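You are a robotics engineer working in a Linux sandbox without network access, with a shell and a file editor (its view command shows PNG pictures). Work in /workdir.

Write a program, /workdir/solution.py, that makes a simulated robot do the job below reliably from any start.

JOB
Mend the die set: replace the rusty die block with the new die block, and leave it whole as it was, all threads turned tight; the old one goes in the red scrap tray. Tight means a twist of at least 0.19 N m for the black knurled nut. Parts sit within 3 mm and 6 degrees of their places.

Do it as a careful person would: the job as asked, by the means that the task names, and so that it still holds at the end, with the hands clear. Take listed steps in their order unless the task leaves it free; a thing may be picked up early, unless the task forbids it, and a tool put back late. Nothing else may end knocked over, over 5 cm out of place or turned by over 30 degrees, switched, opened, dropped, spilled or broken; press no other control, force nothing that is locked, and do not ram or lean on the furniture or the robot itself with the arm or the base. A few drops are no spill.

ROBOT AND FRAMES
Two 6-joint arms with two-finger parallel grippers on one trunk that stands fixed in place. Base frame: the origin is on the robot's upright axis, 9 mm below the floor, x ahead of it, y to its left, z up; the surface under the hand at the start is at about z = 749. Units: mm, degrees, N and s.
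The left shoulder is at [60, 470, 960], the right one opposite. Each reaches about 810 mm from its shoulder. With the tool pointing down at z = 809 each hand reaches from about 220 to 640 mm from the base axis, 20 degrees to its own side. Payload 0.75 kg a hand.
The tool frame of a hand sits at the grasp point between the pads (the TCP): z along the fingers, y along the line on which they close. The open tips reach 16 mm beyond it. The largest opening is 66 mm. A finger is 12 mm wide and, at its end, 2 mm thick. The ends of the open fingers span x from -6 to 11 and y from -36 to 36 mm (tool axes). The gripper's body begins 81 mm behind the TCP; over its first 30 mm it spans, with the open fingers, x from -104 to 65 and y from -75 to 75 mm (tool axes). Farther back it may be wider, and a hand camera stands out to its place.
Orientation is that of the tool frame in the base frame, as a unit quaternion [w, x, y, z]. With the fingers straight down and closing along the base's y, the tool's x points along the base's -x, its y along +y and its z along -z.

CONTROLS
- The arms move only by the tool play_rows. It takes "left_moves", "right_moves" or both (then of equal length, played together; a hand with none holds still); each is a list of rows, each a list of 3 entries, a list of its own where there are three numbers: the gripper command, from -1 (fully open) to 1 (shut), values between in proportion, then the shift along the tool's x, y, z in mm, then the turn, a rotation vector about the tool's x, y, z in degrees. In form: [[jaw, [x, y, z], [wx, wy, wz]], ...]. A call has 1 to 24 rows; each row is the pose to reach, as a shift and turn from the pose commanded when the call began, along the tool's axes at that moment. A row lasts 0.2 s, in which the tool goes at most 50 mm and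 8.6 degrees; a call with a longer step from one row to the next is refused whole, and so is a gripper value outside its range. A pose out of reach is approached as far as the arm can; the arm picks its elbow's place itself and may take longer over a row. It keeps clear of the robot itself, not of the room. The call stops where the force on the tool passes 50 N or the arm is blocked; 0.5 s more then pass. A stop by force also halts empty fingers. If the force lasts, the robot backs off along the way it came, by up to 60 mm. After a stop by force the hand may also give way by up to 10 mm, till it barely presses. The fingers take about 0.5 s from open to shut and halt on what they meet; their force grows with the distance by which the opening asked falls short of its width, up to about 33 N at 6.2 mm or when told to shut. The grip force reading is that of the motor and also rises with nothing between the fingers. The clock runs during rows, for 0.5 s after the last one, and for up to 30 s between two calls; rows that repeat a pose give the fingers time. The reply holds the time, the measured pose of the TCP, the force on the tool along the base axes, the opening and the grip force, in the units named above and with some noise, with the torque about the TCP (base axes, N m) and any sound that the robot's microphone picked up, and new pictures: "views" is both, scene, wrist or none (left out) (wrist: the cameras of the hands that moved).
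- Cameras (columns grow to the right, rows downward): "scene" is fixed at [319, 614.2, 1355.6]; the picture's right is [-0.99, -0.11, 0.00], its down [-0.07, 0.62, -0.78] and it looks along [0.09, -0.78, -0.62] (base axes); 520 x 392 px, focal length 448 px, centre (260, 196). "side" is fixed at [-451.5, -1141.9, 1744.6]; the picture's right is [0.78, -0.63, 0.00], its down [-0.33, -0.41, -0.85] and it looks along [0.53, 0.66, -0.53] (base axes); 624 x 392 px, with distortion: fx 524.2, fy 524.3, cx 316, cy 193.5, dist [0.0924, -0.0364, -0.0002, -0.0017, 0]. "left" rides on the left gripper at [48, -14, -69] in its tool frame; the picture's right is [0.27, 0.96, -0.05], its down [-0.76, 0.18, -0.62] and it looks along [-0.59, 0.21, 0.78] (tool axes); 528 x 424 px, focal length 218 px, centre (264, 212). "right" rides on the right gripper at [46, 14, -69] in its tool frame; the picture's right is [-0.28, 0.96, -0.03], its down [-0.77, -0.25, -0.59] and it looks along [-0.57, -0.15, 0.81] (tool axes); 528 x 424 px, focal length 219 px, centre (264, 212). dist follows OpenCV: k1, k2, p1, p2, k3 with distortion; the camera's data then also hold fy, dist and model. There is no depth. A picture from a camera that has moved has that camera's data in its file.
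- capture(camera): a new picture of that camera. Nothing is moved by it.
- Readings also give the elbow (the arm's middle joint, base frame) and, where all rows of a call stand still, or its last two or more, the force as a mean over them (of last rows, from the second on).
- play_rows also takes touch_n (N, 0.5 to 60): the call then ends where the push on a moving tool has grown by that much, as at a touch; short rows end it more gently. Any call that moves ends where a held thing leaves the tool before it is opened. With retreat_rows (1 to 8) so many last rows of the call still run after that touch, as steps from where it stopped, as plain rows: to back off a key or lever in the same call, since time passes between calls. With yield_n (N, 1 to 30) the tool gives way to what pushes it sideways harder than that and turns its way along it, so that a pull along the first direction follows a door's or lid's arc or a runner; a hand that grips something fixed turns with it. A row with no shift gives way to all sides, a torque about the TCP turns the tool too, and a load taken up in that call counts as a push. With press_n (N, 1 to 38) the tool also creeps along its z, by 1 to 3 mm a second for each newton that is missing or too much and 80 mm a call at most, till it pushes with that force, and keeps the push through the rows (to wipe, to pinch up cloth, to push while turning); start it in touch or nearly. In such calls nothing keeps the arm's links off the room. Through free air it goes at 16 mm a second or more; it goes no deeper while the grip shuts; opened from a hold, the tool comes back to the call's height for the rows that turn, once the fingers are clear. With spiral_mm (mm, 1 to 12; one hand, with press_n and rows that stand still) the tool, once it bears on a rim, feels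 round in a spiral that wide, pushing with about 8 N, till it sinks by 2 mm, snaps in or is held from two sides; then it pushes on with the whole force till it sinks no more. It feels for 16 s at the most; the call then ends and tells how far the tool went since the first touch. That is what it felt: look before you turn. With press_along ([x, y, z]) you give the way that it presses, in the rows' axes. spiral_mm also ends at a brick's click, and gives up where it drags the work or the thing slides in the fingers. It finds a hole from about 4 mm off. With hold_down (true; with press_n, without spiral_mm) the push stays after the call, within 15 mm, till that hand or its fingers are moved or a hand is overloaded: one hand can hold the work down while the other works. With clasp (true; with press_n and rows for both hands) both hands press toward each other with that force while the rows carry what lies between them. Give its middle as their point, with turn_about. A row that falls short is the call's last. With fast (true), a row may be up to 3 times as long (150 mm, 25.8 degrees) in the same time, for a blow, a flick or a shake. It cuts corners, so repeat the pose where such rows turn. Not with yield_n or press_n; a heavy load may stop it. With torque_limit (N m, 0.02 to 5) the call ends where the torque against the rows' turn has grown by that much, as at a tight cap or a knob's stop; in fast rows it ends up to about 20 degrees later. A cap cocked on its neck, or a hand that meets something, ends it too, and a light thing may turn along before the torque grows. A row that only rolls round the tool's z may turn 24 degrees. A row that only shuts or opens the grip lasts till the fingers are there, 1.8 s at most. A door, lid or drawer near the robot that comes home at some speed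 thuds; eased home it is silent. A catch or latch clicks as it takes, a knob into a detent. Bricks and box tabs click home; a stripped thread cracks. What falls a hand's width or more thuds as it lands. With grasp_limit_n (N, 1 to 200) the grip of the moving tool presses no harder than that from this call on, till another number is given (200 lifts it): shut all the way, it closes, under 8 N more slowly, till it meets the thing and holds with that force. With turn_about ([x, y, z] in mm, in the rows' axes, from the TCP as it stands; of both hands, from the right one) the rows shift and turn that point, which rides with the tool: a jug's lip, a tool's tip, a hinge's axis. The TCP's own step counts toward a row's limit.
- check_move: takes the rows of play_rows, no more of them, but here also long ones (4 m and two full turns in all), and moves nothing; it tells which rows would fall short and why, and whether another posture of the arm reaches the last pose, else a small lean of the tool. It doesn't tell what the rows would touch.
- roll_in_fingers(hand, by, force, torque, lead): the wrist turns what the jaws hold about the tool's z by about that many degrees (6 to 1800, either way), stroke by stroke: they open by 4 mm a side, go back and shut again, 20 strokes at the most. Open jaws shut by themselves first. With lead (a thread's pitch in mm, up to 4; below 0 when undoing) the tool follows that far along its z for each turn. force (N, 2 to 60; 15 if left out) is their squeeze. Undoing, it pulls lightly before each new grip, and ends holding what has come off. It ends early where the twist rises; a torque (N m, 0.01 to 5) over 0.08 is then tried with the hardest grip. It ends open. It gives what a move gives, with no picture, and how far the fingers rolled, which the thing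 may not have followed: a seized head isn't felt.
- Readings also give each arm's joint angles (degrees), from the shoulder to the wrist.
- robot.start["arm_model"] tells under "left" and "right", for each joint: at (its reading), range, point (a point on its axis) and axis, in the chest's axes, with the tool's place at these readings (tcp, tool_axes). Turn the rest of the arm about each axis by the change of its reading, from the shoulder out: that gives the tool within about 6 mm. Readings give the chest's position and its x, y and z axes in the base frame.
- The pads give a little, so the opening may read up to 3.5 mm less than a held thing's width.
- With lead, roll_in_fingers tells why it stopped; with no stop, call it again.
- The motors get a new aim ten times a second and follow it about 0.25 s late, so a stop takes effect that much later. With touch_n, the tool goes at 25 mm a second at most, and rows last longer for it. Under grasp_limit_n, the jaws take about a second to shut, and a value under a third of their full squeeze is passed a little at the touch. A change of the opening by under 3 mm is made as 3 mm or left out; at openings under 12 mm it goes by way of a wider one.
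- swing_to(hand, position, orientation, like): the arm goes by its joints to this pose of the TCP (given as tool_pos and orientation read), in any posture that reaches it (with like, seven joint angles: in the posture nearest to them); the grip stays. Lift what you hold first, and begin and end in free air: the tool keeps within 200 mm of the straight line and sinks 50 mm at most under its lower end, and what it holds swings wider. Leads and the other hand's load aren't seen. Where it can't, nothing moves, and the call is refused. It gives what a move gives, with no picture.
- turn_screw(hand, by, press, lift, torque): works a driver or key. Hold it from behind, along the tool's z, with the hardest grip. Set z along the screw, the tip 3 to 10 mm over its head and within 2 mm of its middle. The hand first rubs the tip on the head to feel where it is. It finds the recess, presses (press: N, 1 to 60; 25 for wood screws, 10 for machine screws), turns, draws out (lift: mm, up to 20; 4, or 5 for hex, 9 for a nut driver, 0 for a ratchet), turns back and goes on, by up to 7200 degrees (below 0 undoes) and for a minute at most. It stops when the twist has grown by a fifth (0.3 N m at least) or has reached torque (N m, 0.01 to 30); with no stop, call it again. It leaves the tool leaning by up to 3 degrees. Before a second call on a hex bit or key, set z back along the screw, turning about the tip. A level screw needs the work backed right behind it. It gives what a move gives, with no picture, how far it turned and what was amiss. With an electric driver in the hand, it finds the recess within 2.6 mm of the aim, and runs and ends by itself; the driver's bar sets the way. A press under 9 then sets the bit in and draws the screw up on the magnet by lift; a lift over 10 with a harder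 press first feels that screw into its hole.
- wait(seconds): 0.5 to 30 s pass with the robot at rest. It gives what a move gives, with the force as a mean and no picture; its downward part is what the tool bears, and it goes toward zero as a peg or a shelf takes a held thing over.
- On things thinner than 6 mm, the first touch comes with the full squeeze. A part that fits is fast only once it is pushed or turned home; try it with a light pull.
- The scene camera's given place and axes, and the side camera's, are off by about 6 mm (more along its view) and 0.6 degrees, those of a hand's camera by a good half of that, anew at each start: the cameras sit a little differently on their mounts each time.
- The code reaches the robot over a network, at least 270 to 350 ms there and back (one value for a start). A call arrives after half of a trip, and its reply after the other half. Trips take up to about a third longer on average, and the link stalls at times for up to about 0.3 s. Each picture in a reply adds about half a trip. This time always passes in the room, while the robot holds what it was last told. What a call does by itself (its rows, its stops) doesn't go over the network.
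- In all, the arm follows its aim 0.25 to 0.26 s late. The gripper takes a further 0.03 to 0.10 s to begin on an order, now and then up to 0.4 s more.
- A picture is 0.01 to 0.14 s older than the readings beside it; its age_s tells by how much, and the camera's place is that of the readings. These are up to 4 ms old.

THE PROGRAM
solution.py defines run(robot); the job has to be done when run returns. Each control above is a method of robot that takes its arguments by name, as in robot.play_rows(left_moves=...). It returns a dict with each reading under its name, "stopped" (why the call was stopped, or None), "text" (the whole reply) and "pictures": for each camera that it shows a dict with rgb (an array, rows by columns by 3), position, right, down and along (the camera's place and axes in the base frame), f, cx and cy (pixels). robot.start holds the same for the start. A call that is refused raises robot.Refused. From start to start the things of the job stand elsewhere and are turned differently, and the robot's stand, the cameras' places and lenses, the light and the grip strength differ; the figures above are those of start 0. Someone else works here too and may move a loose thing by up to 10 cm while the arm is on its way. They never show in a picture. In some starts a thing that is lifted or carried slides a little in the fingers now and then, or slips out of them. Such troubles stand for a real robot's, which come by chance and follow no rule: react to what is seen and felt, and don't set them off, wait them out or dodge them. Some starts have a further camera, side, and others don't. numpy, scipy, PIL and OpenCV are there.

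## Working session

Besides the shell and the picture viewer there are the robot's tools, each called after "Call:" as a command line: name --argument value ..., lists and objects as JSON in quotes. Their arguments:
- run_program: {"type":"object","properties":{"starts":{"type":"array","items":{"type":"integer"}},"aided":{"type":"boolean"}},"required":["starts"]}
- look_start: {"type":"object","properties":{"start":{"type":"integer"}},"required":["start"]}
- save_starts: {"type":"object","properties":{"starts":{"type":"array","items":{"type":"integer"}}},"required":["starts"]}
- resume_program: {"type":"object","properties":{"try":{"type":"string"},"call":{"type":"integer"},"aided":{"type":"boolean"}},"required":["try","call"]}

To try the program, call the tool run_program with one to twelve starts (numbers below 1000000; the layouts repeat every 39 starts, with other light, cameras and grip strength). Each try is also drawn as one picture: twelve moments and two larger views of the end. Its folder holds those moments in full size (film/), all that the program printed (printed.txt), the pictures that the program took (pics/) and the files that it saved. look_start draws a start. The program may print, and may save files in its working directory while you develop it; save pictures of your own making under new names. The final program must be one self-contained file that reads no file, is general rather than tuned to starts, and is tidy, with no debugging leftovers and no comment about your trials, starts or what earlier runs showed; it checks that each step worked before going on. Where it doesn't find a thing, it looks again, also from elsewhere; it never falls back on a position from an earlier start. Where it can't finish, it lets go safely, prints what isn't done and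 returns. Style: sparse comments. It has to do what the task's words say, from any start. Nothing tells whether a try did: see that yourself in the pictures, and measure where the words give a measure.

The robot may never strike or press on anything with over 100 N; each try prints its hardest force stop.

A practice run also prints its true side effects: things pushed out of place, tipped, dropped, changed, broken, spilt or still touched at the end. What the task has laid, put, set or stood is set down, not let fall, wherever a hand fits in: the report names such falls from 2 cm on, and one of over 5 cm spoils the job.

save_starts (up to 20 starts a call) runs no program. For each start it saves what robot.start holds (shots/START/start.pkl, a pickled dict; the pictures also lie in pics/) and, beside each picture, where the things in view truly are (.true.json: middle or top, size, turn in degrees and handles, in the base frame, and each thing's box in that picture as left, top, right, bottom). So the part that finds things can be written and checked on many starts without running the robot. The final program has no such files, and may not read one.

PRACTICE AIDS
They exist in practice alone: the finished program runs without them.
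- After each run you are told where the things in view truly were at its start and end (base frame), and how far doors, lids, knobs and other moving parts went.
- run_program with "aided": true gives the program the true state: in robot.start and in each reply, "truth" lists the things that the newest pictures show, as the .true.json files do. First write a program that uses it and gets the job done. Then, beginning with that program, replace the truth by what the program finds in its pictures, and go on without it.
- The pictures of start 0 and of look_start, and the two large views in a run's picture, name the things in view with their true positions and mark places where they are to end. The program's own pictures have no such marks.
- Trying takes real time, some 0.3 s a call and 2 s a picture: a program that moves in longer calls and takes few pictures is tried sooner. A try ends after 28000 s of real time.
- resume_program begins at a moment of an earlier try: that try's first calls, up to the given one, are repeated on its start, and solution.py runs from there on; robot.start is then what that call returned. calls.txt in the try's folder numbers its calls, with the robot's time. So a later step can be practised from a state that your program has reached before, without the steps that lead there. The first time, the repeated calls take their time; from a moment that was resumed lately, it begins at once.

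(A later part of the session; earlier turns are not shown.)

Call:
run_program --starts '[734,735,736,737,738,739,740,741,742,743,744,768]'

```text
start 734: the program ran to its end; ended at 1181 s after 722 calls; force stops 0; side effects: none; picture: runs/063_start734/film.png
truly, at the start (base frame, mm): die set sole middle [457.0, -200.0, 770.0], turned -136.0 degrees; new die block middle [330.0, -460.0, 762.0], turned 164.0 degrees; punch pin middle [533.0, -125.0, 768.0], turned -136.0 degrees; punch pin middle [457.0, -200.0, 768.0], turned -136.0 degrees; punch pin middle [380.0, -275.0, 768.0], turned -136.0 degrees; blue retainer middle [457.0, -200.0, 788.0], turned -136.0 degrees; black knurled nut middle [495.0, -163.0, 800.0], turned -136.0 degrees; black knurled nut middle [418.0, -237.0, 800.0], turned -136.0 degrees; rusty die block middle [457.0, -200.0, 759.0], turned -136.0 degrees; red scrap tray top [582.0, 158.0, 746.0], turned -53.0 degrees; spares board middle [370.0, -542.0, 753.0], turned -100.0 degrees; red scrap tray middle [582.0, 158.0, 759.0], turned -53.0 degrees; die set leaflet middle [712.0, -237.0, 875.0], turned -95.0 degrees
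truly, at the end (base frame, mm): die set sole middle [460.0, -202.0, 770.0], turned -137.0 degrees; new die block middle [460.0, -202.0, 759.0], turned -137.0 degrees; punch pin middle [538.0, -128.0, 768.0], turned -122.0 degrees; punch pin middle [460.0, -202.0, 768.0], turned -121.0 degrees; punch pin middle [382.0, -276.0, 768.0], turned -122.0 degrees; blue retainer middle [460.0, -201.0, 788.0], turned -136.0 degrees; black knurled nut middle [499.0, -165.0, 800.0], turned -77.0 degrees; black knurled nut middle [421.0, -239.0, 800.0], turned -168.0 degrees; rusty die block middle [583.0, 154.0, 754.0], turned 36.0 degrees; red scrap tray top [582.0, 158.0, 746.0], turned -53.0 degrees; spares board middle [370.0, -542.0, 753.0], turned -100.0 degrees
The die set is mended, and the rusty die block is in the scrap tray.

start 735: the program ran to its end; ended at 1206 s after 751 calls; force stops 0; side effects: none; picture: runs/063_start735/film.png
truly, at the start (base frame, mm): die set sole middle [484.0, -61.0, 774.0], turned -56.0 degrees; new die block middle [427.0, -353.0, 766.0], turned 43.0 degrees; punch pin middle [422.0, 31.0, 772.0], turned -56.0 degrees; blue retainer middle [484.0, -61.0, 793.0], turned -56.0 degrees; black knurled nut middle [453.0, -15.0, 805.0], turned -56.0 degrees; black knurled nut middle [515.0, -108.0, 805.0], turned -56.0 degrees; rusty die block middle [484.0, -61.0, 764.0], turned -56.0 degrees; red scrap tray top [444.0, 240.0, 750.0], turned -74.0 degrees; red scrap tray middle [444.0, 240.0, 764.0], turned -74.0 degrees; spares board middle [494.0, -419.0, 756.0], turned -90.0 degrees; die set leaflet middle [720.0, -53.0, 878.0], turned -83.0 degrees
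truly, at the end (base frame, mm): die set sole middle [484.0, -62.0, 774.0], turned -57.0 degrees; new die block middle [484.0, -62.0, 764.0], turned -58.0 degrees; punch pin middle [484.0, -62.0, 772.0], turned -62.0 degrees; punch pin middle [543.0, -156.0, 772.0], turned -68.0 degrees; blue retainer middle [485.0, -62.0, 793.0], turned -57.0 degrees; black knurled nut middle [454.0, -15.0, 805.0], turned 141.0 degrees; black knurled nut middle [514.0, -108.0, 805.0], turned 127.0 degrees; rusty die block middle [447.0, 237.0, 757.0], turned 16.0 degrees; red scrap tray top [445.0, 240.0, 750.0], turned -74.0 degrees; spares board middle [494.0, -419.0, 756.0], turned -90.0 degrees; red scrap tray middle [445.0, 240.0, 764.0], turned -74.0 degrees
The die set is mended, and the rusty die block is in the scrap tray.

start 736: the program ran to its end; ended at 1111 s after 685 calls; force stops 0; side effects: none; picture: runs/063_start736/film.png
truly, at the start (base frame, mm): die set sole middle [460.0, -109.0, 777.0], turned -80.0 degrees; new die block middle [446.0, -339.0, 759.0], turned 137.0 degrees; blue retainer middle [460.0, -109.0, 795.0], turned -80.0 degrees; black knurled nut middle [450.0, -55.0, 808.0], turned -80.0 degrees; black knurled nut middle [469.0, -162.0, 808.0], turned -76.0 degrees; rusty die block middle [460.0, -109.0, 766.0], turned -80.0 degrees; red scrap tray top [526.0, 196.0, 753.0], turned -90.0 degrees; red scrap tray middle [526.0, 196.0, 766.0], turned -90.0 degrees
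truly, at the end (base frame, mm): die set sole middle [458.0, -110.0, 777.0], turned -80.0 degrees; new die block middle [458.0, -110.0, 766.0], turned -80.0 degrees; punch pin middle [477.0, -217.0, 775.0], turned -85.0 degrees; blue retainer middle [458.0, -110.0, 795.0], turned -80.0 degrees; black knurled nut middle [449.0, -56.0, 807.0], turned 127.0 degrees; black knurled nut middle [468.0, -163.0, 807.0], turned 143.0 degrees; rusty die block middle [531.0, 190.0, 760.0], turned -1.0 degrees; red scrap tray top [526.0, 196.0, 753.0], turned -90.0 degrees; spares board middle [428.0, -503.0, 759.0], turned -113.0 degrees; red scrap tray middle [526.0, 196.0, 766.0], turned -90.0 degrees
The die set is mended, and the rusty die block is in the scrap tray.

start 737: the program ran to its end; ended at 1041 s after 601 calls; force stops 0; side effects: none; picture: runs/063_start737/film.png
truly, at the start (base frame, mm): die set sole middle [439.0, -98.0, 771.0], turned -126.0 degrees; new die block middle [531.0, -340.0, 764.0], turned -22.0 degrees; punch pin middle [439.0, -98.0, 769.0], turned -126.0 degrees; punch pin middle [377.0, -183.0, 769.0], turned -126.0 degrees; blue retainer middle [439.0, -98.0, 789.0], turned -126.0 degrees; black knurled nut middle [470.0, -56.0, 800.0], turned -126.0 degrees; black knurled nut middle [408.0, -141.0, 800.0], turned -126.0 degrees; rusty die block middle [439.0, -98.0, 761.0], turned -126.0 degrees; red scrap tray top [495.0, 199.0, 748.0], turned -124.0 degrees; red scrap tray middle [495.0, 199.0, 761.0], turned -124.0 degrees
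truly, at the end (base frame, mm): die set sole middle [437.0, -99.0, 771.0], turned -125.0 degrees; new die block middle [437.0, -99.0, 761.0], turned -125.0 degrees; punch pin middle [377.0, -184.0, 769.0], turned -110.0 degrees; blue retainer middle [437.0, -99.0, 789.0], turned -125.0 degrees; black knurled nut middle [468.0, -56.0, 800.0], turned -138.0 degrees; black knurled nut middle [407.0, -142.0, 800.0], turned -156.0 degrees; rusty die block middle [497.0, 194.0, 755.0], turned -35.0 degrees; red scrap tray top [495.0, 199.0, 748.0], turned -124.0 degrees; spares board middle [510.0, -386.0, 754.0], turned -95.0 degrees; red scrap tray middle [495.0, 199.0, 761.0], turned -124.0 degrees
The die set is mended, and the rusty die block is in the scrap tray.

start 738: the program ran to its end; ended at 1156 s after 696 calls; force stops 0; side effects: none; picture: runs/063_start738/film.png
truly, at the start (base frame, mm): die set sole middle [339.0, -3.0, 757.0], turned -118.0 degrees; new die block middle [469.0, -275.0, 744.0], turned 82.0 degrees; blue retainer middle [339.0, -3.0, 774.0], turned -118.0 degrees; black knurled nut middle [363.0, 42.0, 786.0], turned 80.0 degrees; black knurled nut middle [316.0, -48.0, 786.0], turned 33.0 degrees; rusty die block middle [339.0, -3.0, 747.0], turned -118.0 degrees; red scrap tray top [423.0, 317.0, 735.0], turned -72.0 degrees; red scrap tray middle [423.0, 317.0, 747.0], turned -72.0 degrees; spares board middle [482.0, -364.0, 741.0], turned -77.0 degrees; die set leaflet middle [718.0, -58.0, 864.0], turned -85.0 degrees
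truly, at the end (base frame, mm): die set sole middle [344.0, -9.0, 757.0], turned -117.0 degrees; new die block middle [344.0, -9.0, 747.0], turned -116.0 degrees; blue retainer middle [344.0, -9.0, 774.0], turned -117.0 degrees; black knurled nut middle [367.0, 36.0, 786.0], turned -119.0 degrees; black knurled nut middle [321.0, -54.0, 786.0], turned 118.0 degrees; rusty die block middle [422.0, 316.0, 742.0], turned -162.0 degrees; red scrap tray top [423.0, 317.0, 735.0], turned -72.0 degrees; red scrap tray middle [423.0, 317.0, 747.0], turned -72.0 degrees; spares board middle [482.0, -364.0, 741.0], turned -77.0 degrees
The die set is mended, and the rusty die block is in the scrap tray.

start 739: the program ran to its end; ended at 1087 s after 637 calls; force stops 0; side effects: none; picture: runs/063_start739/film.png
truly, at the start (base frame, mm): die set sole middle [500.0, -67.0, 779.0], turned -63.0 degrees; new die block middle [469.0, -384.0, 771.0], turned -176.0 degrees; punch pin middle [448.0, 36.0, 777.0], turned -63.0 degrees; punch pin middle [500.0, -67.0, 777.0], turned -63.0 degrees; punch pin middle [552.0, -170.0, 777.0], turned -63.0 degrees; blue retainer middle [500.0, -67.0, 798.0], turned -63.0 degrees; black knurled nut middle [474.0, -16.0, 813.0], turned 99.0 degrees; black knurled nut middle [526.0, -119.0, 812.0], turned 113.0 degrees; rusty die block middle [500.0, -67.0, 768.0], turned -63.0 degrees; red scrap tray top [451.0, 188.0, 753.0], turned -87.0 degrees; red scrap tray middle [451.0, 188.0, 768.0], turned -87.0 degrees; spares board middle [478.0, -449.0, 760.0], turned -83.0 degrees; die set leaflet middle [757.0, -92.0, 882.0], turned -86.0 degrees
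truly, at the end (base frame, mm): die set sole middle [498.0, -65.0, 779.0], turned -63.0 degrees; new die block middle [498.0, -65.0, 768.0], turned -63.0 degrees; punch pin middle [444.0, 38.0, 777.0], turned -72.0 degrees; punch pin middle [498.0, -64.0, 777.0], turned -74.0 degrees; punch pin middle [550.0, -167.0, 777.0], turned -76.0 degrees; blue retainer middle [497.0, -65.0, 798.0], turned -63.0 degrees; black knurled nut middle [471.0, -13.0, 811.0], turned 34.0 degrees; black knurled nut middle [524.0, -116.0, 811.0], turned -22.0 degrees; rusty die block middle [459.0, 185.0, 761.0], turned 4.0 degrees; red scrap tray top [450.0, 189.0, 753.0], turned -88.0 degrees; spares board middle [478.0, -449.0, 760.0], turned -83.0 degrees; red scrap tray middle [450.0, 189.0, 768.0], turned -88.0 degrees
The die set is mended, and the rusty die block is in the scrap tray.

start 740: the program ran to its end; ended at 1078 s after 629 calls; force stops 0; side effects: none; picture: runs/063_start740/film.png
truly, at the start (base frame, mm): die set sole middle [403.0, -73.0, 773.0], turned -70.0 degrees; new die block middle [532.0, -400.0, 764.0], turned 167.0 degrees; punch pin middle [364.0, 32.0, 771.0], turned -70.0 degrees; punch pin middle [403.0, -73.0, 771.0], turned -70.0 degrees; blue retainer middle [403.0, -73.0, 792.0], turned -70.0 degrees; black knurled nut middle [383.0, -20.0, 804.0], turned -70.0 degrees; black knurled nut middle [423.0, -126.0, 805.0], turned -69.0 degrees; rusty die block middle [403.0, -73.0, 762.0], turned -70.0 degrees; red scrap tray top [649.0, 252.0, 748.0], turned -85.0 degrees; spares board middle [463.0, -433.0, 754.0], turned -100.0 degrees; red scrap tray middle [649.0, 252.0, 762.0], turned -85.0 degrees
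truly, at the end (base frame, mm): die set sole middle [403.0, -74.0, 773.0], turned -71.0 degrees; new die block middle [403.0, -74.0, 762.0], turned -70.0 degrees; punch pin middle [366.0, 32.0, 771.0], turned -95.0 degrees; punch pin middle [403.0, -74.0, 771.0], turned -60.0 degrees; punch pin middle [441.0, -181.0, 771.0], turned -95.0 degrees; blue retainer middle [403.0, -74.0, 792.0], turned -71.0 degrees; black knurled nut middle [385.0, -21.0, 804.0], turned 96.0 degrees; black knurled nut middle [422.0, -127.0, 804.0], turned -55.0 degrees; rusty die block middle [649.0, 253.0, 755.0], turned 4.0 degrees; red scrap tray top [648.0, 255.0, 748.0], turned -86.0 degrees; spares board middle [463.0, -434.0, 754.0], turned -100.0 degrees
The die set is mended, and the rusty die block is in the scrap tray.

start 741: the program ran to its end; ended at 1051 s after 638 calls; force stops 0; side effects: none; picture: runs/063_start741/film.png
truly, at the start (base frame, mm): die set sole middle [481.0, -109.0, 777.0], turned -129.0 degrees; new die block middle [430.0, -345.0, 768.0], turned 148.0 degrees; punch pin middle [414.0, -192.0, 775.0], turned -129.0 degrees; blue retainer middle [481.0, -109.0, 795.0], turned -129.0 degrees; black knurled nut middle [515.0, -67.0, 808.0], turned 139.0 degrees; black knurled nut middle [448.0, -150.0, 808.0], turned -82.0 degrees; rusty die block middle [481.0, -109.0, 767.0], turned -129.0 degrees; red scrap tray top [439.0, 141.0, 753.0], turned -103.0 degrees; spares board middle [387.0, -402.0, 760.0], turned -98.0 degrees; red scrap tray middle [439.0, 141.0, 767.0], turned -103.0 degrees; die set leaflet middle [704.0, -147.0, 882.0], turned -100.0 degrees
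truly, at the end (base frame, mm): die set sole middle [484.0, -108.0, 777.0], turned -131.0 degrees; new die block middle [484.0, -108.0, 767.0], turned -131.0 degrees; punch pin middle [554.0, -27.0, 775.0], turned -144.0 degrees; punch pin middle [484.0, -108.0, 775.0], turned 178.0 degrees; blue retainer middle [484.0, -108.0, 795.0], turned -131.0 degrees; black knurled nut middle [519.0, -67.0, 807.0], turned -24.0 degrees; black knurled nut middle [449.0, -148.0, 807.0], turned 65.0 degrees; rusty die block middle [440.0, 141.0, 761.0], turned 167.0 degrees; red scrap tray top [439.0, 141.0, 753.0], turned -103.0 degrees; spares board middle [386.0, -402.0, 760.0], turned -98.0 degrees; red scrap tray middle [439.0, 141.0, 767.0], turned -103.0 degrees
The die set is mended, and the rusty die block is in the scrap tray.

start 742: the program ran to its end; ended at 1195 s after 728 calls; force stops 0; side effects: none; picture: runs/063_start742/film.png
truly, at the start (base frame, mm): die set sole middle [444.0, -53.0, 777.0], turned -53.0 degrees; new die block middle [381.0, -412.0, 768.0], turned 4.0 degrees; blue retainer middle [444.0, -53.0, 797.0], turned -53.0 degrees; black knurled nut middle [409.0, -7.0, 810.0], turned 53.0 degrees; black knurled nut middle [480.0, -100.0, 811.0], turned 63.0 degrees; rusty die block middle [444.0, -53.0, 766.0], turned -53.0 degrees; red scrap tray top [490.0, 208.0, 751.0], turned -78.0 degrees; red scrap tray middle [490.0, 208.0, 766.0], turned -78.0 degrees
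truly, at the end (base frame, mm): die set sole middle [446.0, -58.0, 777.0], turned -54.0 degrees; new die block middle [445.0, -58.0, 766.0], turned -54.0 degrees; punch pin middle [445.0, -59.0, 775.0], turned 171.0 degrees; blue retainer middle [446.0, -58.0, 797.0], turned -54.0 degrees; black knurled nut middle [411.0, -11.0, 810.0], turned -155.0 degrees; black knurled nut middle [480.0, -105.0, 810.0], turned -23.0 degrees; rusty die block middle [491.0, 207.0, 760.0], turned 12.0 degrees; red scrap tray top [490.0, 208.0, 751.0], turned -78.0 degrees; spares board middle [490.0, -468.0, 758.0], turned -81.0 degrees; red scrap tray middle [490.0, 208.0, 766.0], turned -78.0 degrees
the rusty die block slipped out of the fingers
The die set is mended, and the rusty die block is in the scrap tray.

start 743: the program ran to its end; ended at 1203 s after 698 calls; force stops 0; side effects: none; picture: runs/063_start743/film.png
truly, at the start (base frame, mm): die set sole middle [434.0, -95.0, 769.0], turned -91.0 degrees; new die block middle [502.0, -411.0, 760.0], turned -32.0 degrees; punch pin middle [432.0, -211.0, 767.0], turned -91.0 degrees; blue retainer middle [434.0, -95.0, 789.0], turned -91.0 degrees; black knurled nut middle [435.0, -36.0, 803.0], turned -48.0 degrees; black knurled nut middle [433.0, -153.0, 803.0], turned -111.0 degrees; rusty die block middle [434.0, -95.0, 758.0], turned -91.0 degrees; red scrap tray top [447.0, 205.0, 743.0], turned -76.0 degrees; red scrap tray middle [447.0, 205.0, 758.0], turned -76.0 degrees; spares board middle [422.0, -458.0, 750.0], turned -104.0 degrees; die set leaflet middle [715.0, -52.0, 872.0], turned -93.0 degrees
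truly, at the end (base frame, mm): die set sole middle [434.0, -98.0, 769.0], turned -91.0 degrees; new die block middle [433.0, -98.0, 758.0], turned -92.0 degrees; punch pin middle [430.0, -214.0, 767.0], turned -77.0 degrees; blue retainer middle [433.0, -98.0, 789.0], turned -91.0 degrees; black knurled nut middle [435.0, -39.0, 802.0], turned 27.0 degrees; black knurled nut middle [432.0, -156.0, 802.0], turned 57.0 degrees; rusty die block middle [446.0, 204.0, 751.0], turned -166.0 degrees; red scrap tray top [447.0, 205.0, 743.0], turned -76.0 degrees; spares board middle [422.0, -458.0, 750.0], turned -104.0 degrees; red scrap tray middle [447.0, 205.0, 758.0], turned -76.0 degrees
The die set is mended, and the rusty die block is in the scrap tray.

start 744: the program ran to its end; ended at 1177 s after 686 calls; force stops 0; side effects: none; picture: runs/063_start744/film.png
truly, at the start (base frame, mm): die set sole middle [436.0, -3.0, 776.0], turned -26.0 degrees; new die block middle [420.0, -287.0, 768.0], turned 165.0 degrees; punch pin middle [342.0, 43.0, 774.0], turned -26.0 degrees; punch pin middle [436.0, -3.0, 774.0], turned -26.0 degrees; punch pin middle [529.0, -48.0, 774.0], turned -26.0 degrees; blue retainer middle [436.0, -3.0, 793.0], turned -26.0 degrees; black knurled nut middle [389.0, 20.0, 805.0], turned -26.0 degrees; black knurled nut middle [482.0, -25.0, 805.0], turned 121.0 degrees; rusty die block middle [436.0, -3.0, 766.0], turned -26.0 degrees; red scrap tray top [477.0, 233.0, 753.0], turned -99.0 degrees; red scrap tray middle [477.0, 233.0, 766.0], turned -99.0 degrees; spares board middle [480.0, -342.0, 759.0], turned -78.0 degrees
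truly, at the end (base frame, mm): die set sole middle [435.0, -7.0, 776.0], turned -29.0 degrees; new die block middle [435.0, -7.0, 766.0], turned -29.0 degrees; punch pin middle [345.0, 44.0, 774.0], turned -44.0 degrees; punch pin middle [435.0, -7.0, 774.0], turned -62.0 degrees; punch pin middle [525.0, -58.0, 774.0], turned -77.0 degrees; blue retainer middle [434.0, -7.0, 793.0], turned -29.0 degrees; black knurled nut middle [389.0, 18.0, 805.0], turned -154.0 degrees; black knurled nut middle [480.0, -32.0, 805.0], turned 59.0 degrees; rusty die block middle [481.0, 232.0, 760.0], turned -9.0 degrees; red scrap tray top [477.0, 233.0, 753.0], turned -99.0 degrees; spares board middle [480.0, -342.0, 759.0], turned -78.0 degrees; red scrap tray middle [477.0, 233.0, 766.0], turned -99.0 degrees
The die set is mended, and the rusty die block is in the scrap tray.

start 768: the program ran to its end; ended at 1061 s after 616 calls; force stops 0; side effects: none; picture: runs/063_start768/film.png
truly, at the start (base frame, mm): die set sole middle [398.0, -84.0, 773.0], turned -108.0 degrees; new die block middle [575.0, -329.0, 763.0], turned 177.0 degrees; punch pin middle [364.0, -190.0, 771.0], turned -108.0 degrees; blue retainer middle [398.0, -84.0, 792.0], turned -108.0 degrees; black knurled nut middle [415.0, -31.0, 805.0], turned 150.0 degrees; black knurled nut middle [381.0, -137.0, 806.0], turned 50.0 degrees; rusty die block middle [398.0, -84.0, 762.0], turned -108.0 degrees; red scrap tray top [490.0, 143.0, 749.0], turned -105.0 degrees; red scrap tray middle [490.0, 143.0, 762.0], turned -105.0 degrees; spares board middle [474.0, -436.0, 755.0], turned -83.0 degrees; die set leaflet middle [765.0, -93.0, 877.0], turned -93.0 degrees
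truly, at the end (base frame, mm): die set sole middle [404.0, -90.0, 773.0], turned -108.0 degrees; new die block middle [404.0, -90.0, 762.0], turned -108.0 degrees; punch pin middle [438.0, 16.0, 771.0], turned 19.0 degrees; punch pin middle [371.0, -197.0, 771.0], turned -92.0 degrees; blue retainer middle [404.0, -90.0, 792.0], turned -108.0 degrees; black knurled nut middle [421.0, -37.0, 804.0], turned 12.0 degrees; black knurled nut middle [387.0, -143.0, 804.0], turned -30.0 degrees; rusty die block middle [489.0, 143.0, 756.0], turned -16.0 degrees; red scrap tray top [490.0, 143.0, 749.0], turned -105.0 degrees; spares board middle [474.0, -436.0, 755.0], turned -83.0 degrees; red scrap tray middle [490.0, 143.0, 762.0], turned -105.0 degrees
The die set is mended, and the rusty die block is in the scrap tray.
```

View /workdir/runs/063_start742/film.png

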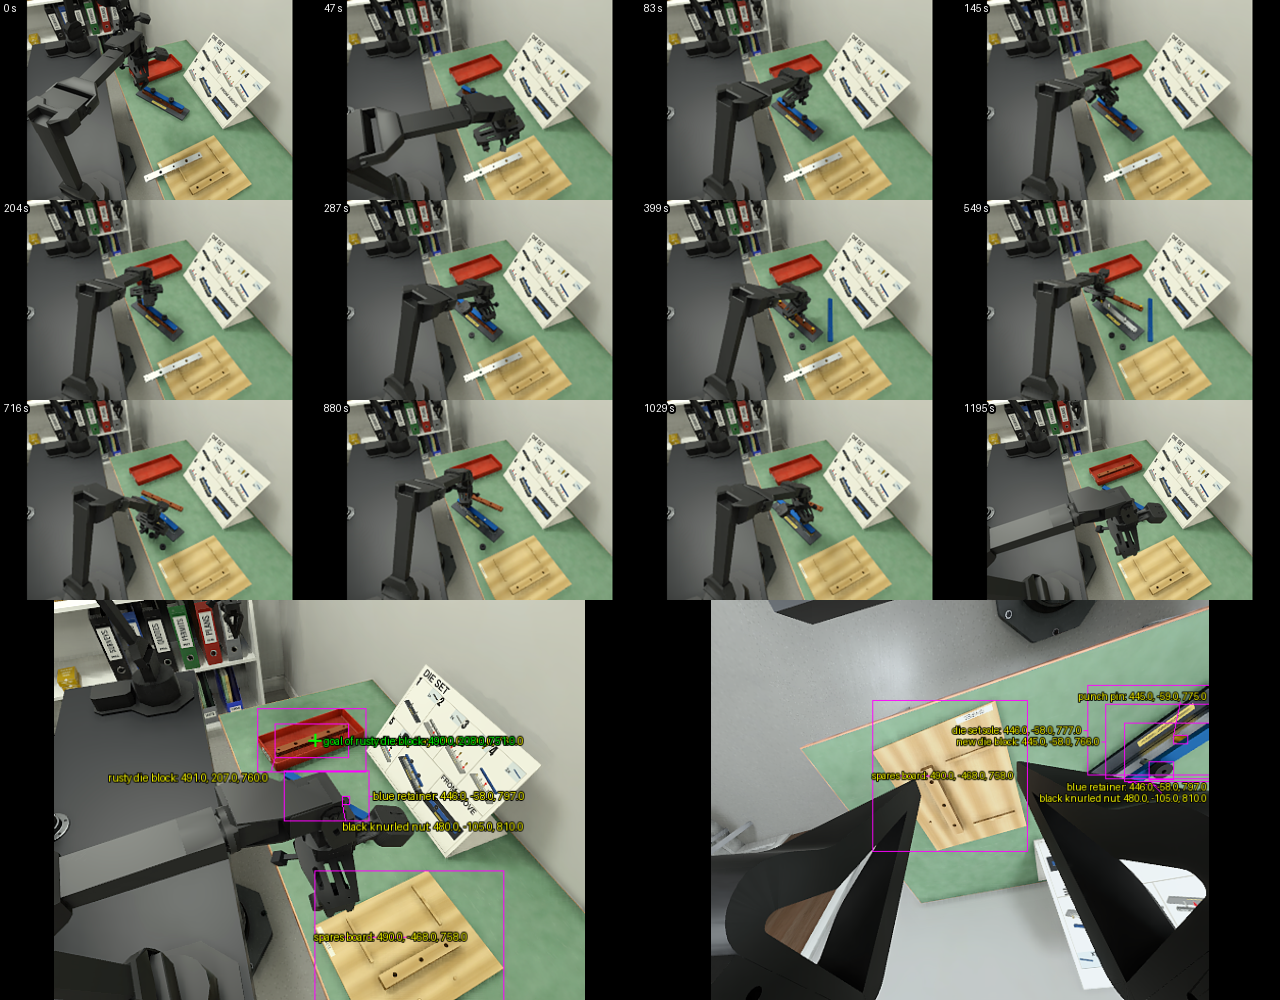

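View /workdir/runs/063_start738/film.png

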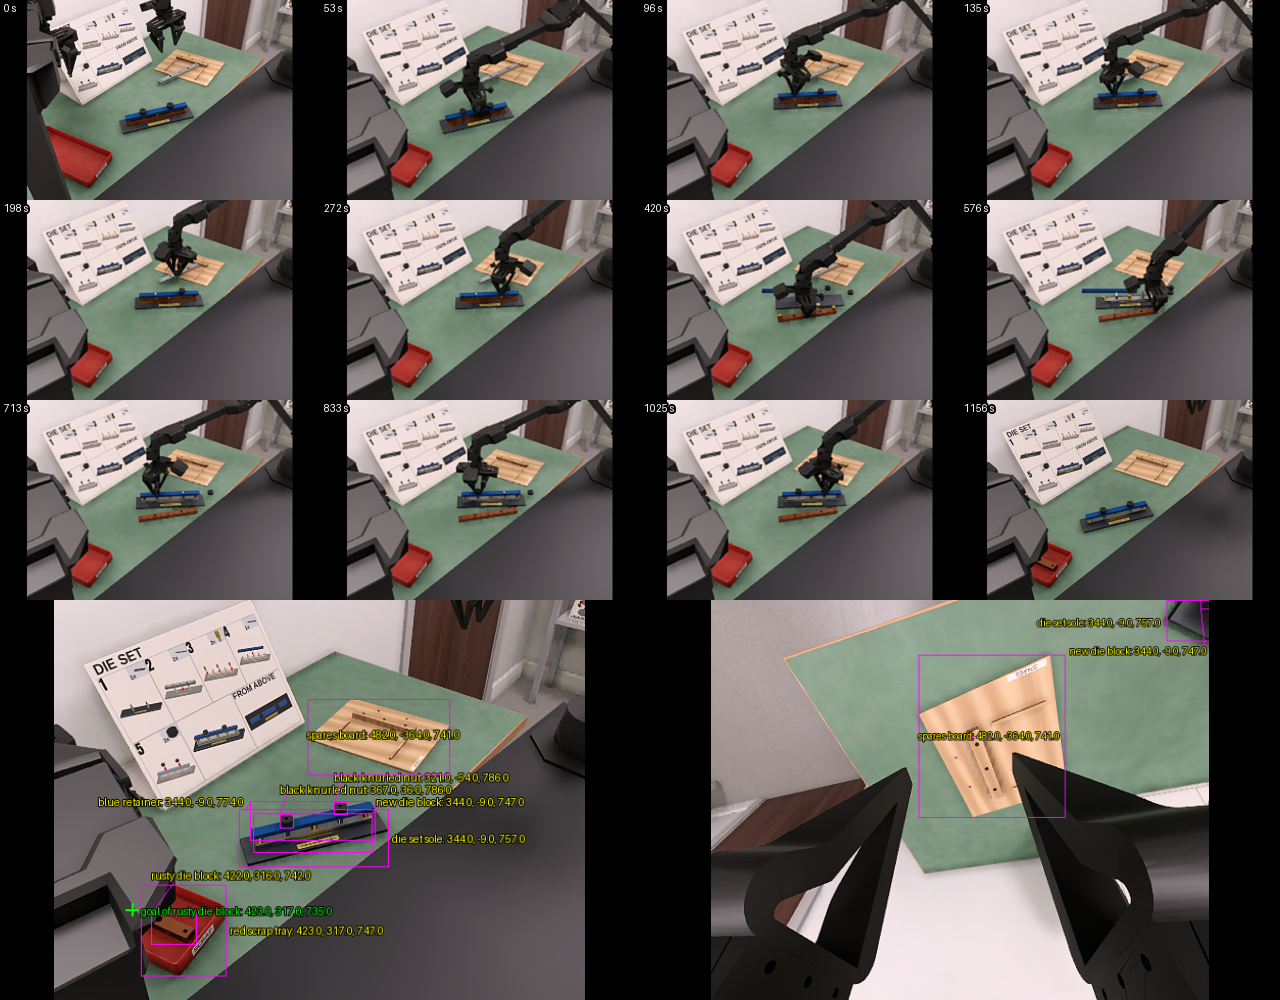

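```bash
cd /workdir && sed -n 1040,1480p solution.py
```

```text
        merit -= 0.15 * np.maximum(stretch(self.right, places, [0])[:, 0] - LIFTING_REACH + 10, 0) ** 2
        wrists = [-170, 0, 170]
        merit -= 10 * np.maximum(np.min([np.maximum(stretch(hand, places, wrists), stretch(hand, places[:1], wrists))
                                         for hand in (self.left, self.right)], (0, 2)) - REACH, 0)
        at_home = min(self.clearance(places[:1], SOLE_ROOM, self.empty)[0], 15)
        for t in (0.25, 0.5, 0.75, 1.0):
            lack = self.clearance(self.home + t * moves, SOLE_ROOM, self.empty) - at_home * (1 - t) - 15 * t
            merit += 6 * np.minimum(lack, 0) * moves.any(1)
        if askew:
            outward = np.angle(spots(places, [0])[:, 0] - complex(*self.right.shoulder[:2]), deg=True)
            merit -= 20 * np.maximum(25 - abs(wrap(places[:, 2] - outward, 180)), 0)
        order = np.argsort(-merit)
        shortlist = np.r_[order[:20], order[20:600:20]]
        merit[shortlist] += [self.arrange(place)[1] for place in places[shortlist]]
        return places[shortlist[merit[shortlist].argmax()]]


# ---------------------------------------------------------------- handling

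DOWN = np.diag([-1.0, 1.0, -1.0])
PAD_X = 4.0
TRAVEL_HEIGHT = 110.0
SEATED = [0.25, 0.25, 0.2, 0.3, 0.1, 0.2]
ON_STUD = [0.2, 0.2, 0.6, 0.2, 0.2, 0.1]
ON_TABLE = [3, 3, 0.2, 0.2, 0.2, 2]
PUSHED = np.array([1.5, 1.5, 0, 0, 0, 0.7])
SLID = np.array([0.4, 0.02, 0.5, 0.05, 0.6, 0.03])
# How far beside a seat each attempt at a fit aims: toward the hand's camera, and across.
AIM_SHIFTS = ((0, 0), (2, 1), (0, 1), (-1.4, 0), (3, 1), (0, -1), (0, 0), (2, 2), (1.4, -1), (-2.4, 1), (2.4, 0),
              (-1.4, -1))
NOWHERE = frame([0, 0, 1e4])
LOOKOUTS = ((420, -180), (290, -180), (420, -420), (290, -420), (380, 20), (530, -300), (380, -620))


def tool(point, yaw, lean=0.0, pad=PAD_X):
    """The tool with its fingertips at the point and its camera looking toward yaw, leaning back from there."""
    return frame(point, rot_z(yaw) @ DOWN @ rot_y(-lean)) @ frame([-pad, 0, -TIP_Z])


def level(T):
    return frame(T[:3, 3], rot_z(heading(T[:, 0])))


def root(part):
    return root(part.parent) if isinstance(part.parent, Part) else part


class Bench:
    """Looking at, taking, carrying and fitting the parts."""

    def __init__(self, robot):
        self.world = world = World()
        self.left, self.right = Hand(robot, "left", world), Hand(robot, "right", world)
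        self.sole, self.retainer, self.tray = make_sole(), make_retainer(), make_tray()
        self.old = make_block("rusty die block", BROWNS, RUST, False)
        self.new = make_block("new die block", GREYS, STEEL, True)
        self.nuts, self.pins = [make_nut() for _ in STUDS], [make_pin() for _ in PINS]
        self.searches, self.lying_anyhow = Counter(), {self.new}
        for part in (self.sole, self.new, self.tray):
            world.put(part, None, NOWHERE, ON_TABLE)
        world.put(self.retainer, self.sole, frame([0, 0, RETAINER_SEAT]), SEATED)
        for nut, x in zip(self.nuts, STUDS):
            world.put(nut, self.sole, frame([x, 0, NUT_SEAT + 0.5]), ON_STUD)
        self.hand, self.calibrated, self.views = None, [], []

    def outward(self, point):
        return heading(point - self.hand.shoulder)

    def on_table(self, place):
        return frame([*place[:2], self.world.table], rot_z(place[2]))

    def across(self, pose):
        """The heading square to a part that leads away from the shoulder."""
        outward = self.outward(pose[:3, 3])
        return outward + wrap(heading(pose[:, 1]) - outward, 180)

    def go(self, goal, speed):
        hand = self.hand
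        for pace in (speed, 50, 50):
            if hand.move(goal, pace) and norm(difference(goal, hand.pose())[:3]) < 20:
                return
        raise Failure(f"the {hand.name} arm is held up")

    def travel(self, goal, speed=180):
        """Go to the goal at a height that clears what is on the table, turning where it is nearer the robot."""
        hand, here = self.hand, self.hand.pose()
        far = difference(goal, here)
        if norm(far[:2]) > 15 or norm(far[3:]) > 10:
            height = self.world.table + TRAVEL_HEIGHT + 15 * hand.holds_bar
            start, end = (shifted(T, max(height - T[2, 3], 0) * UP) for T in (here, goal))
            stops = [start, end]
            if hand.holds_bar and max(start[0, 3], end[0, 3]) > 460 and abs(far[5]) > 20:
                back = np.array([max(start[0, 3], end[0, 3]) - 450, 0, 0])
                stops.insert(1, shifted(max(stops, key=lambda T: T[0, 3]), -back))
            for stop in stops:
                if min(norm(difference(stop, T)) for T in (hand.pose(), goal)) > 4:
                    self.go(stop, 55 if hand.holds_bar and stop is start else speed)
        self.go(goal, speed)

    def face(self, point, orientation, distance, dip=10):
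        """Show a spot to the camera at this angle to the fingers, leaning out as far as the arm's reach demands."""
        sideways = rot_z(self.outward(point))[:, 1]
        x, _, z = self.hand.mount[:3, 3]
        back = frame([np.tan(np.radians(dip)) * (distance - z) - x, 0, -distance])
        poses = [frame(point, rot(-lean * sideways) @ orientation[:3, :3]) @ back for lean in range(0, 50, 3)]
        self.travel(max(poses, key=lambda T: min(self.hand.margin(T), 4)), 220)

    def picture(self):
        self.views.append(self.hand.view())
        return self.views[-1]

    def refit(self, view, part, loose):
        """Fit a part and all on it near its believed place; False if the picture doesn't bear that out."""
        world = self.world
        before = world.belief.snapshot()
        for factor, share in ((1, 0.45), (7, 0.65)):
            world.belief.loosen(part, factor * loose)
            found = world.fit(view, world.riders(part))
            along = sum(match.good - share * match.seen for match in found.values())
            across = sum(match.cross_good - 0.4 * match.cross_seen for match in found.values())
            if along >= 0 and across >= -3:
                return True
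            world.belief.restore(before)
        return False

    def look(self, part):
        """Refresh the places of a loose part and of what the hand holds; False if the part isn't there."""
        view = self.picture()
        if self.hand.load is not None:
            self.refit(view, self.hand.load, SLID)
        return self.refit(view, part, PUSHED)

    def track(self, part):
        """Look at a loose part and search for it if it has been moved; True if the hand could stay."""
        there = self.look(part)
        if not there:
            self.search(part)
        return there

    def overlook(self, spot, height=375):
        self.face(np.r_[spot, self.world.table], DOWN, height)
        return self.picture()

    def search(self, part):
        """Find a loose part from high up, and make sure of it from nearer by."""
        world, known, placed = self.world, self.world.pose(part), part.origin is not NOWHERE
        rest = 12.0 * (part in self.lying_anyhow and not part.round)
        stations = [((x, y if self.hand is self.right else -y), 230 if part.round else 375) for x, y in LOOKOUTS]
        if placed:
            stations.insert(0, (known[:2, 3], 150 if part.round else 375))
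        for spot, height in stations:
            view = self.overlook(spot, height)
            before = world.snapshot()
            around = [min(spot[0], 420), spot[1]] if part.round else spot
            if world.find(view, part, world.candidates(view, part, around, 210, rest), 0.5):
                hint = level(world.pose(part))
                world.restore(before)
                self.face(hint[:3, 3], rot_z(self.across(hint)) @ DOWN, 80 if part.round else 220)
                view = self.picture()
                poses = world.candidates(view, part, hint[:2, 3], 40 if part.round else 130, rest)
                if world.find(view, part, [frame([*hint[:2, 3], rest], hint), *poses], 0.6):
                    if placed and world.pose(part)[:3, 0] @ known[:3, 0] < 0:
                        part.origin = part.origin @ frame(R=rot_z(180))
                    self.searches[part] += 1
                    return
        raise Failure(f"the {part.name} was not found")

    def sits(self, part, parent, origin):
        """Whether the pictures show the part on this seat; if so, that is where it is taken to be."""
        world, base, spread = self.world, root(parent), ON_STUD if part in self.nuts else SEATED
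        for turn in (None, 0, 60):
            seat = frame(world.point(parent, origin[:3, 3]), world.pose(parent))
            if turn is not None:
                self.face(seat[:3, 3], rot_z(self.across(seat) + turn) @ DOWN, 75)
            world.put(part, None, shifted(seat, -world.table * UP), ON_TABLE)
            if self.track(base):
                before = world.belief.snapshot()
                world.put(part, parent, origin, spread)
                match = world.fit(self.views[-1], [part])[part]
                if match.good > 0.5 * match.seen + 3 and world.has_colour(self.views[-1], part):
                    return True
                world.belief.restore(before)
        world.put(part, None, NOWHERE, ON_TABLE)
        return False

    def persist(self, part, action, worked=None):
        """Do an action on a part till it has worked, finding the part again if it gets away."""
        world, source = self.world, (part.parent, part.origin)
        for _ in range(4):
            try:
                action()
                if worked is None:
                    return
            except Dropped as trouble:
                print(trouble)
                self.let_go(FULL_GAP)
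            last = level(world.pose(part))
            if worked and worked():
                return
            if source[0] is None or not self.sits(part, *source):
                world.put(part, None, frame([*last[:2, 3], 0], last), ON_TABLE)
                self.lying_anyhow.add(part)
                self.search(part)
        raise Failure(f"the {part.name} kept getting away")

    def use(self, hand):
        """Work with this hand from now on; the first time, gauge its arm on the die set."""
        world = self.world
        if hand is not self.hand:
            self.hand = self.left if hand is self.right else self.right
            self.stand_clear()
            self.hand = hand
        if hand not in self.calibrated:
            known = world.pose(self.sole)
            self.search(self.sole)
            for distance, turn in ((100, 70), (80, -60)):
                across = self.across(world.pose(self.sole))
                self.face(world.point(self.sole, NUT_SEAT * UP), rot_z(across + turn) @ DOWN, distance)
                self.track(self.sole)
            miss = difference(known, world.pose(self.sole))[[0, 1, 5]]
            if self.calibrated and norm(miss * [1, 1, 8]) < 40:
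                world.belief.observe(self.sole, [0, 1, 5], miss, [2, 2, 0.5])
            self.calibrated.append(hand)

    def stand_clear(self):
        self.travel(frame([330, 0.9 * self.hand.shoulder[1], self.world.table + 300], DOWN), 220)

    def bar_grasp(self, height, *stations, hand=None, offsets=(0,), heavy=False):
        """The grasp of a bar, in its own frame, with which the arm reaches one pose of each station, and its merit."""
        hand, options = hand or self.hand, []
        for x in offsets:
            for yaw in (0, 180):
                for lean in range(0, 31, 5):
                    grasp = tool([x * self.world.scale, 0, height * self.world.scale + lean / 12], yaw, lean)
                    margin = min(max(hand.margin(T @ grasp) for T in poses) for poses in stations)
                    roll = abs(hand.solve(stations[-1][0] @ grasp)[5])
                    strain = heavy * sum(min(hand.overreach(T @ grasp) for T in poses) for poses in stations)
                    options.append((min(margin, 6) + 3 * min(margin - 1, 0) - strain / 12
                                    - lean / 20 - abs(x) / 60 - roll / 300, grasp))
        return max(options, key=lambda option: option[0])

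    def approach(self, part, grasp, opening, hover):
        """Bring the open fingers over the part, following it if it has been moved; gives the tool's goal."""
        self.hand.opening = opening
        for _ in range(4):
            chosen = inv(self.world.pose(part)) @ grasp()
            self.travel(shifted(self.world.pose(part) @ chosen, hover * UP))
            if self.track(root(part)):
                for goal in (grasp(), self.world.pose(part) @ chosen):
                    if norm(difference(shifted(goal, hover * UP), self.hand.pose())) < 8:
                        return goal
        raise Failure(f"the hand did not get over the {part.name}")

    def spans(self, part):
        return abs(self.hand.gap + 1.5 - self.world.scale * part.size[1]) < 3

    def settle(self, goal, leeway=0.0):
        """Bring the fingertips to the goal, or up to leeway higher if they land on something; False if not."""
        hand = self.hand
        for _ in range(3):
            for moves in range(4):
                miss = difference(goal, hand.pose())
                if moves > 1 and miss[2] < -9:
                    return False
                if moves > 1 and -leeway < miss[2] < -1 and hand.force[2] > 12:
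                    goal, leeway = shifted(goal, (1 - miss[2]) * UP), 0
                    hand.move(shifted(goal, 3 * UP), 45)
                elif norm(miss[:2]) > 3 or abs(miss[2]) > 1.5 or norm(miss[3:5]) > 1.2:
                    hand.move(goal, 45)
            hand.aim(goal, tolerance=0.14)
            if abs(difference(goal, hand.pose())[2]) < 2.6:
                return True
        return False

    def take(self, part, grasp, opening, hover=40):
        hand = self.hand
        for _ in range(4):
            goal = self.approach(part, grasp, opening, hover)
            if self.settle(goal, part.size[2] / 3):
                hand.grip(0)
                if self.spans(part):
                    return
                hand.grip(opening)
        raise Dropped(f"the fingers did not get hold of the {part.name}")

    def carry(self, part):
        """From now on the part rides in the fingers, which have squared it up."""
        hand, world = self.hand, self.world
        held = inv(hand.pose()) @ world.pose(part)
        up = unit(held[:3, 2] * [1, 0, 1])
        side = np.array([0, 1.0 if part.round else np.sign(held[1, 1]), 0])
        world.put(part, hand, frame(held[:3, 3] * [1, 0, 1], np.c_[np.cross(side, up), side, up]),
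                  [0.5, 0.15, 0.7, 0.5, 0.7, 0.4])
        hand.bear(part)

    def lift(self, part, height):
        """Raise the part along its own upright, drawing it nearer if the shoulder is too weak."""
        hand = self.hand
        self.carry(part)
        up, top = self.world.pose(part)[:3, 2], hand.pose()[2, 3] + height
        for _ in range(5):
            start = hand.pose()
            hand.move(shifted(start, 22 * up), 40)
            if hand.pose()[2, 3] < start[2, 3] + 8:
                hand.move(shifted(start, 32 * up), 40)
            if hand.pose()[2, 3] > start[2, 3] + 8:
                if hand.pose()[2, 3] < top - 4:
                    self.go(shifted(start, (top - start[2, 3]) * up), 40)
                return
            hand.move(shifted(start, -20 * rot_z(self.outward(start[:3, 3]))[:, 0]), 30, learn=False)
        raise Failure(f"the {part.name} could not be lifted")

    def placing(self, pose):
        """The tool's pose at which the held part has this pose."""
        return pose @ inv(self.world.pose(self.hand.load)) @ self.hand.pose()

    def let_go(self, opening, rise=45):
        hand = self.hand
        if hand.load is not None and hand.load.parent is hand:
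            self.world.hand_over(hand.load, None, ON_TABLE)
        hand.bear(None)
        hand.relax()
        hand.grip(opening)
        hand.move(shifted(hand.pose(), rise * UP), 80)

    def resting(self, place, floor):
        """The tool's pose at which the held part lies at the place, whichever way round is handier."""
        hand = self.hand
        spot = np.r_[place[:2], self.world.table + floor - (1 if hand.holds_bar else 2.5)]
        yaws = [place[2], place[2] + 180] if hand.holds_bar else [self.outward(spot)]
        return max((self.placing(frame(spot, rot_z(yaw))) for yaw in yaws),
                   key=lambda T: min(hand.margin(T), 6) - abs(hand.solve(T)[5] - hand.joints[5]) / 200)

    def lands(self, goal):
        """Lower the held part to the goal and press on a little; False if nothing bears it."""
        hand = self.hand
        hand.move(goal, 40)
        for depth in (7, 13):
            self.lower(goal, TIP_Z * UP, depth)
            if hand.pose()[2, 3] > goal[2, 3] - depth + 4.5:
                return not hand.fell_short
        return False

    def set_down(self, place, opening=44, floor=0.0):
        """Put the held part down at the place; False, with the part still held, if there is nothing under it."""
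        world, part, goal = self.world, self.hand.load, self.resting(place, floor)
        self.travel(shifted(goal, 25 * UP), 130)
        if not self.lands(goal):
            return False
        rest = level(world.pose(part))
        rest[2, 3] = floor
        world.put(part, None, rest, ON_TABLE)
        self.let_go(opening)
        return True

    def hover(self, pose):
        """Bring the held part to a pose over the die set, and look at both."""
        for _ in range(3):
            self.travel(self.placing(pose()), 130)
            if self.track(self.sole):
                return
        raise Failure("the die set could not be made out")

    def line_up(self, pose, point, look=True):
        """Hover with the held part just above a pose, aimed at it; gives the tool's goal."""
        hand = self.hand
        for attempt in range(4):
            above = shifted(self.placing(pose()), 4 * UP)
            miss = difference(above, hand.pose())
            if norm(miss[:2]) > 3 or not -3 < miss[2] < 1.5 or norm(miss[3:5]) > 1.0 or abs(miss[5]) > 5:
                hand.move(above, 30)
            if look and not attempt:
                self.look(self.sole)
        goal = self.placing(pose())
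        hand.aim(goal, point())
        return goal

    def lower(self, goal, point, beyond):
        """Go down with the shoulder alone, so that no other joint has to break loose; gives the joints' aim."""
        hand, start = self.hand, self.hand.joints.copy()
        drop = hand.correction(shifted(goal, -beyond * UP), point) * SHOULDER
        hand.follow([start + t * drop for t in np.linspace(0.2, 1, 5)], learn=False)
        return start + drop

    def enter(self, goal, point, depth):
        """Lower the held part onto its opening, rubbing round till it sinks in."""
        hand, pressing = self.hand, self.lower(goal, point, depth + 2)
        circle = [np.array([np.cos(a), np.sin(a), 0, 0, 0, 0.4 * np.sin(a / 2)]) for a in np.arange(22) * np.pi / 3.6]
        wiggles = [hand.correction(nudge(hand.pose(), way), point) * WRIST for way in circle] + [np.zeros(6)]
        for radius in (1.2, 2.0, 2.8, 3.6, 4.4, None):
            sunk = goal[2, 3] - hand.pose()[2, 3]
            if sunk > depth or radius is None:
                return sunk > depth
            hand.follow([pressing + radius * wiggle for wiggle in wiggles], learn=False)

    def fit_on(self, seat, entries, tip=0.0):
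        """Put the held part on its seat; entries are the heights over it at which it must slip into a fit."""
        hand, world, part = self.hand, self.world, self.hand.load

        def point():
            return apply(inv(hand.pose()), world.point(part, tip * UP))

        def over(height):
            camera_side = np.sign(seat()[:3, 0] @ hand.pose()[:3, 0])
            return shifted(seat() @ frame([camera_side * nearer, across, 0]), height * UP)

        for nearer, across in AIM_SHIFTS:
            self.hover(lambda: over(entries[0] * world.scale + 14))
            for height in entries:
                goal = self.line_up(lambda: over(height * world.scale), point)
                if not self.enter(goal, point(), 3.0):
                    break
            else:
                for allowance in (1.5, 2.5, 4.0):
                    hand.move(self.placing(over(-2)), 25)
                    if world.pose(part)[2, 3] < seat()[2, 3] + allowance:
                        return
        raise Failure(f"the {part.name} would not go onto its seat")


# ---------------------------------------------------------------- the job

STROKE = 150.0
NUT_PIVOT = np.array([2.5, 0, TIP_Z])
ROLL_FRICTION = 0.06  # N m of the torque reading that the wrist's own friction makes up
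ENOUGH_TWIST, AMPLE_TWIST = 0.27, 0.36  # N m, where 0.19 is asked for


class Repair(Bench):
    def __init__(self, robot):
        super().__init__(robot)
        self.table, self.parking = None, {}

    def read_label(self):
        """Set the die set's frame so that its yellow label is on the side of negative y."""
        yellow = Counter()
        for view in self.views:
            for side in (-1, 1):
                strips = [[x, side * y, SOLE_TOP] for x in range(-36, 37, 2) for y in (21, 29)]
                colours = self.world.colours(view, self.sole, strips)
                yellow[side] += (colours[:, :2].min(1) - colours[:, 2] > 30).sum()
```

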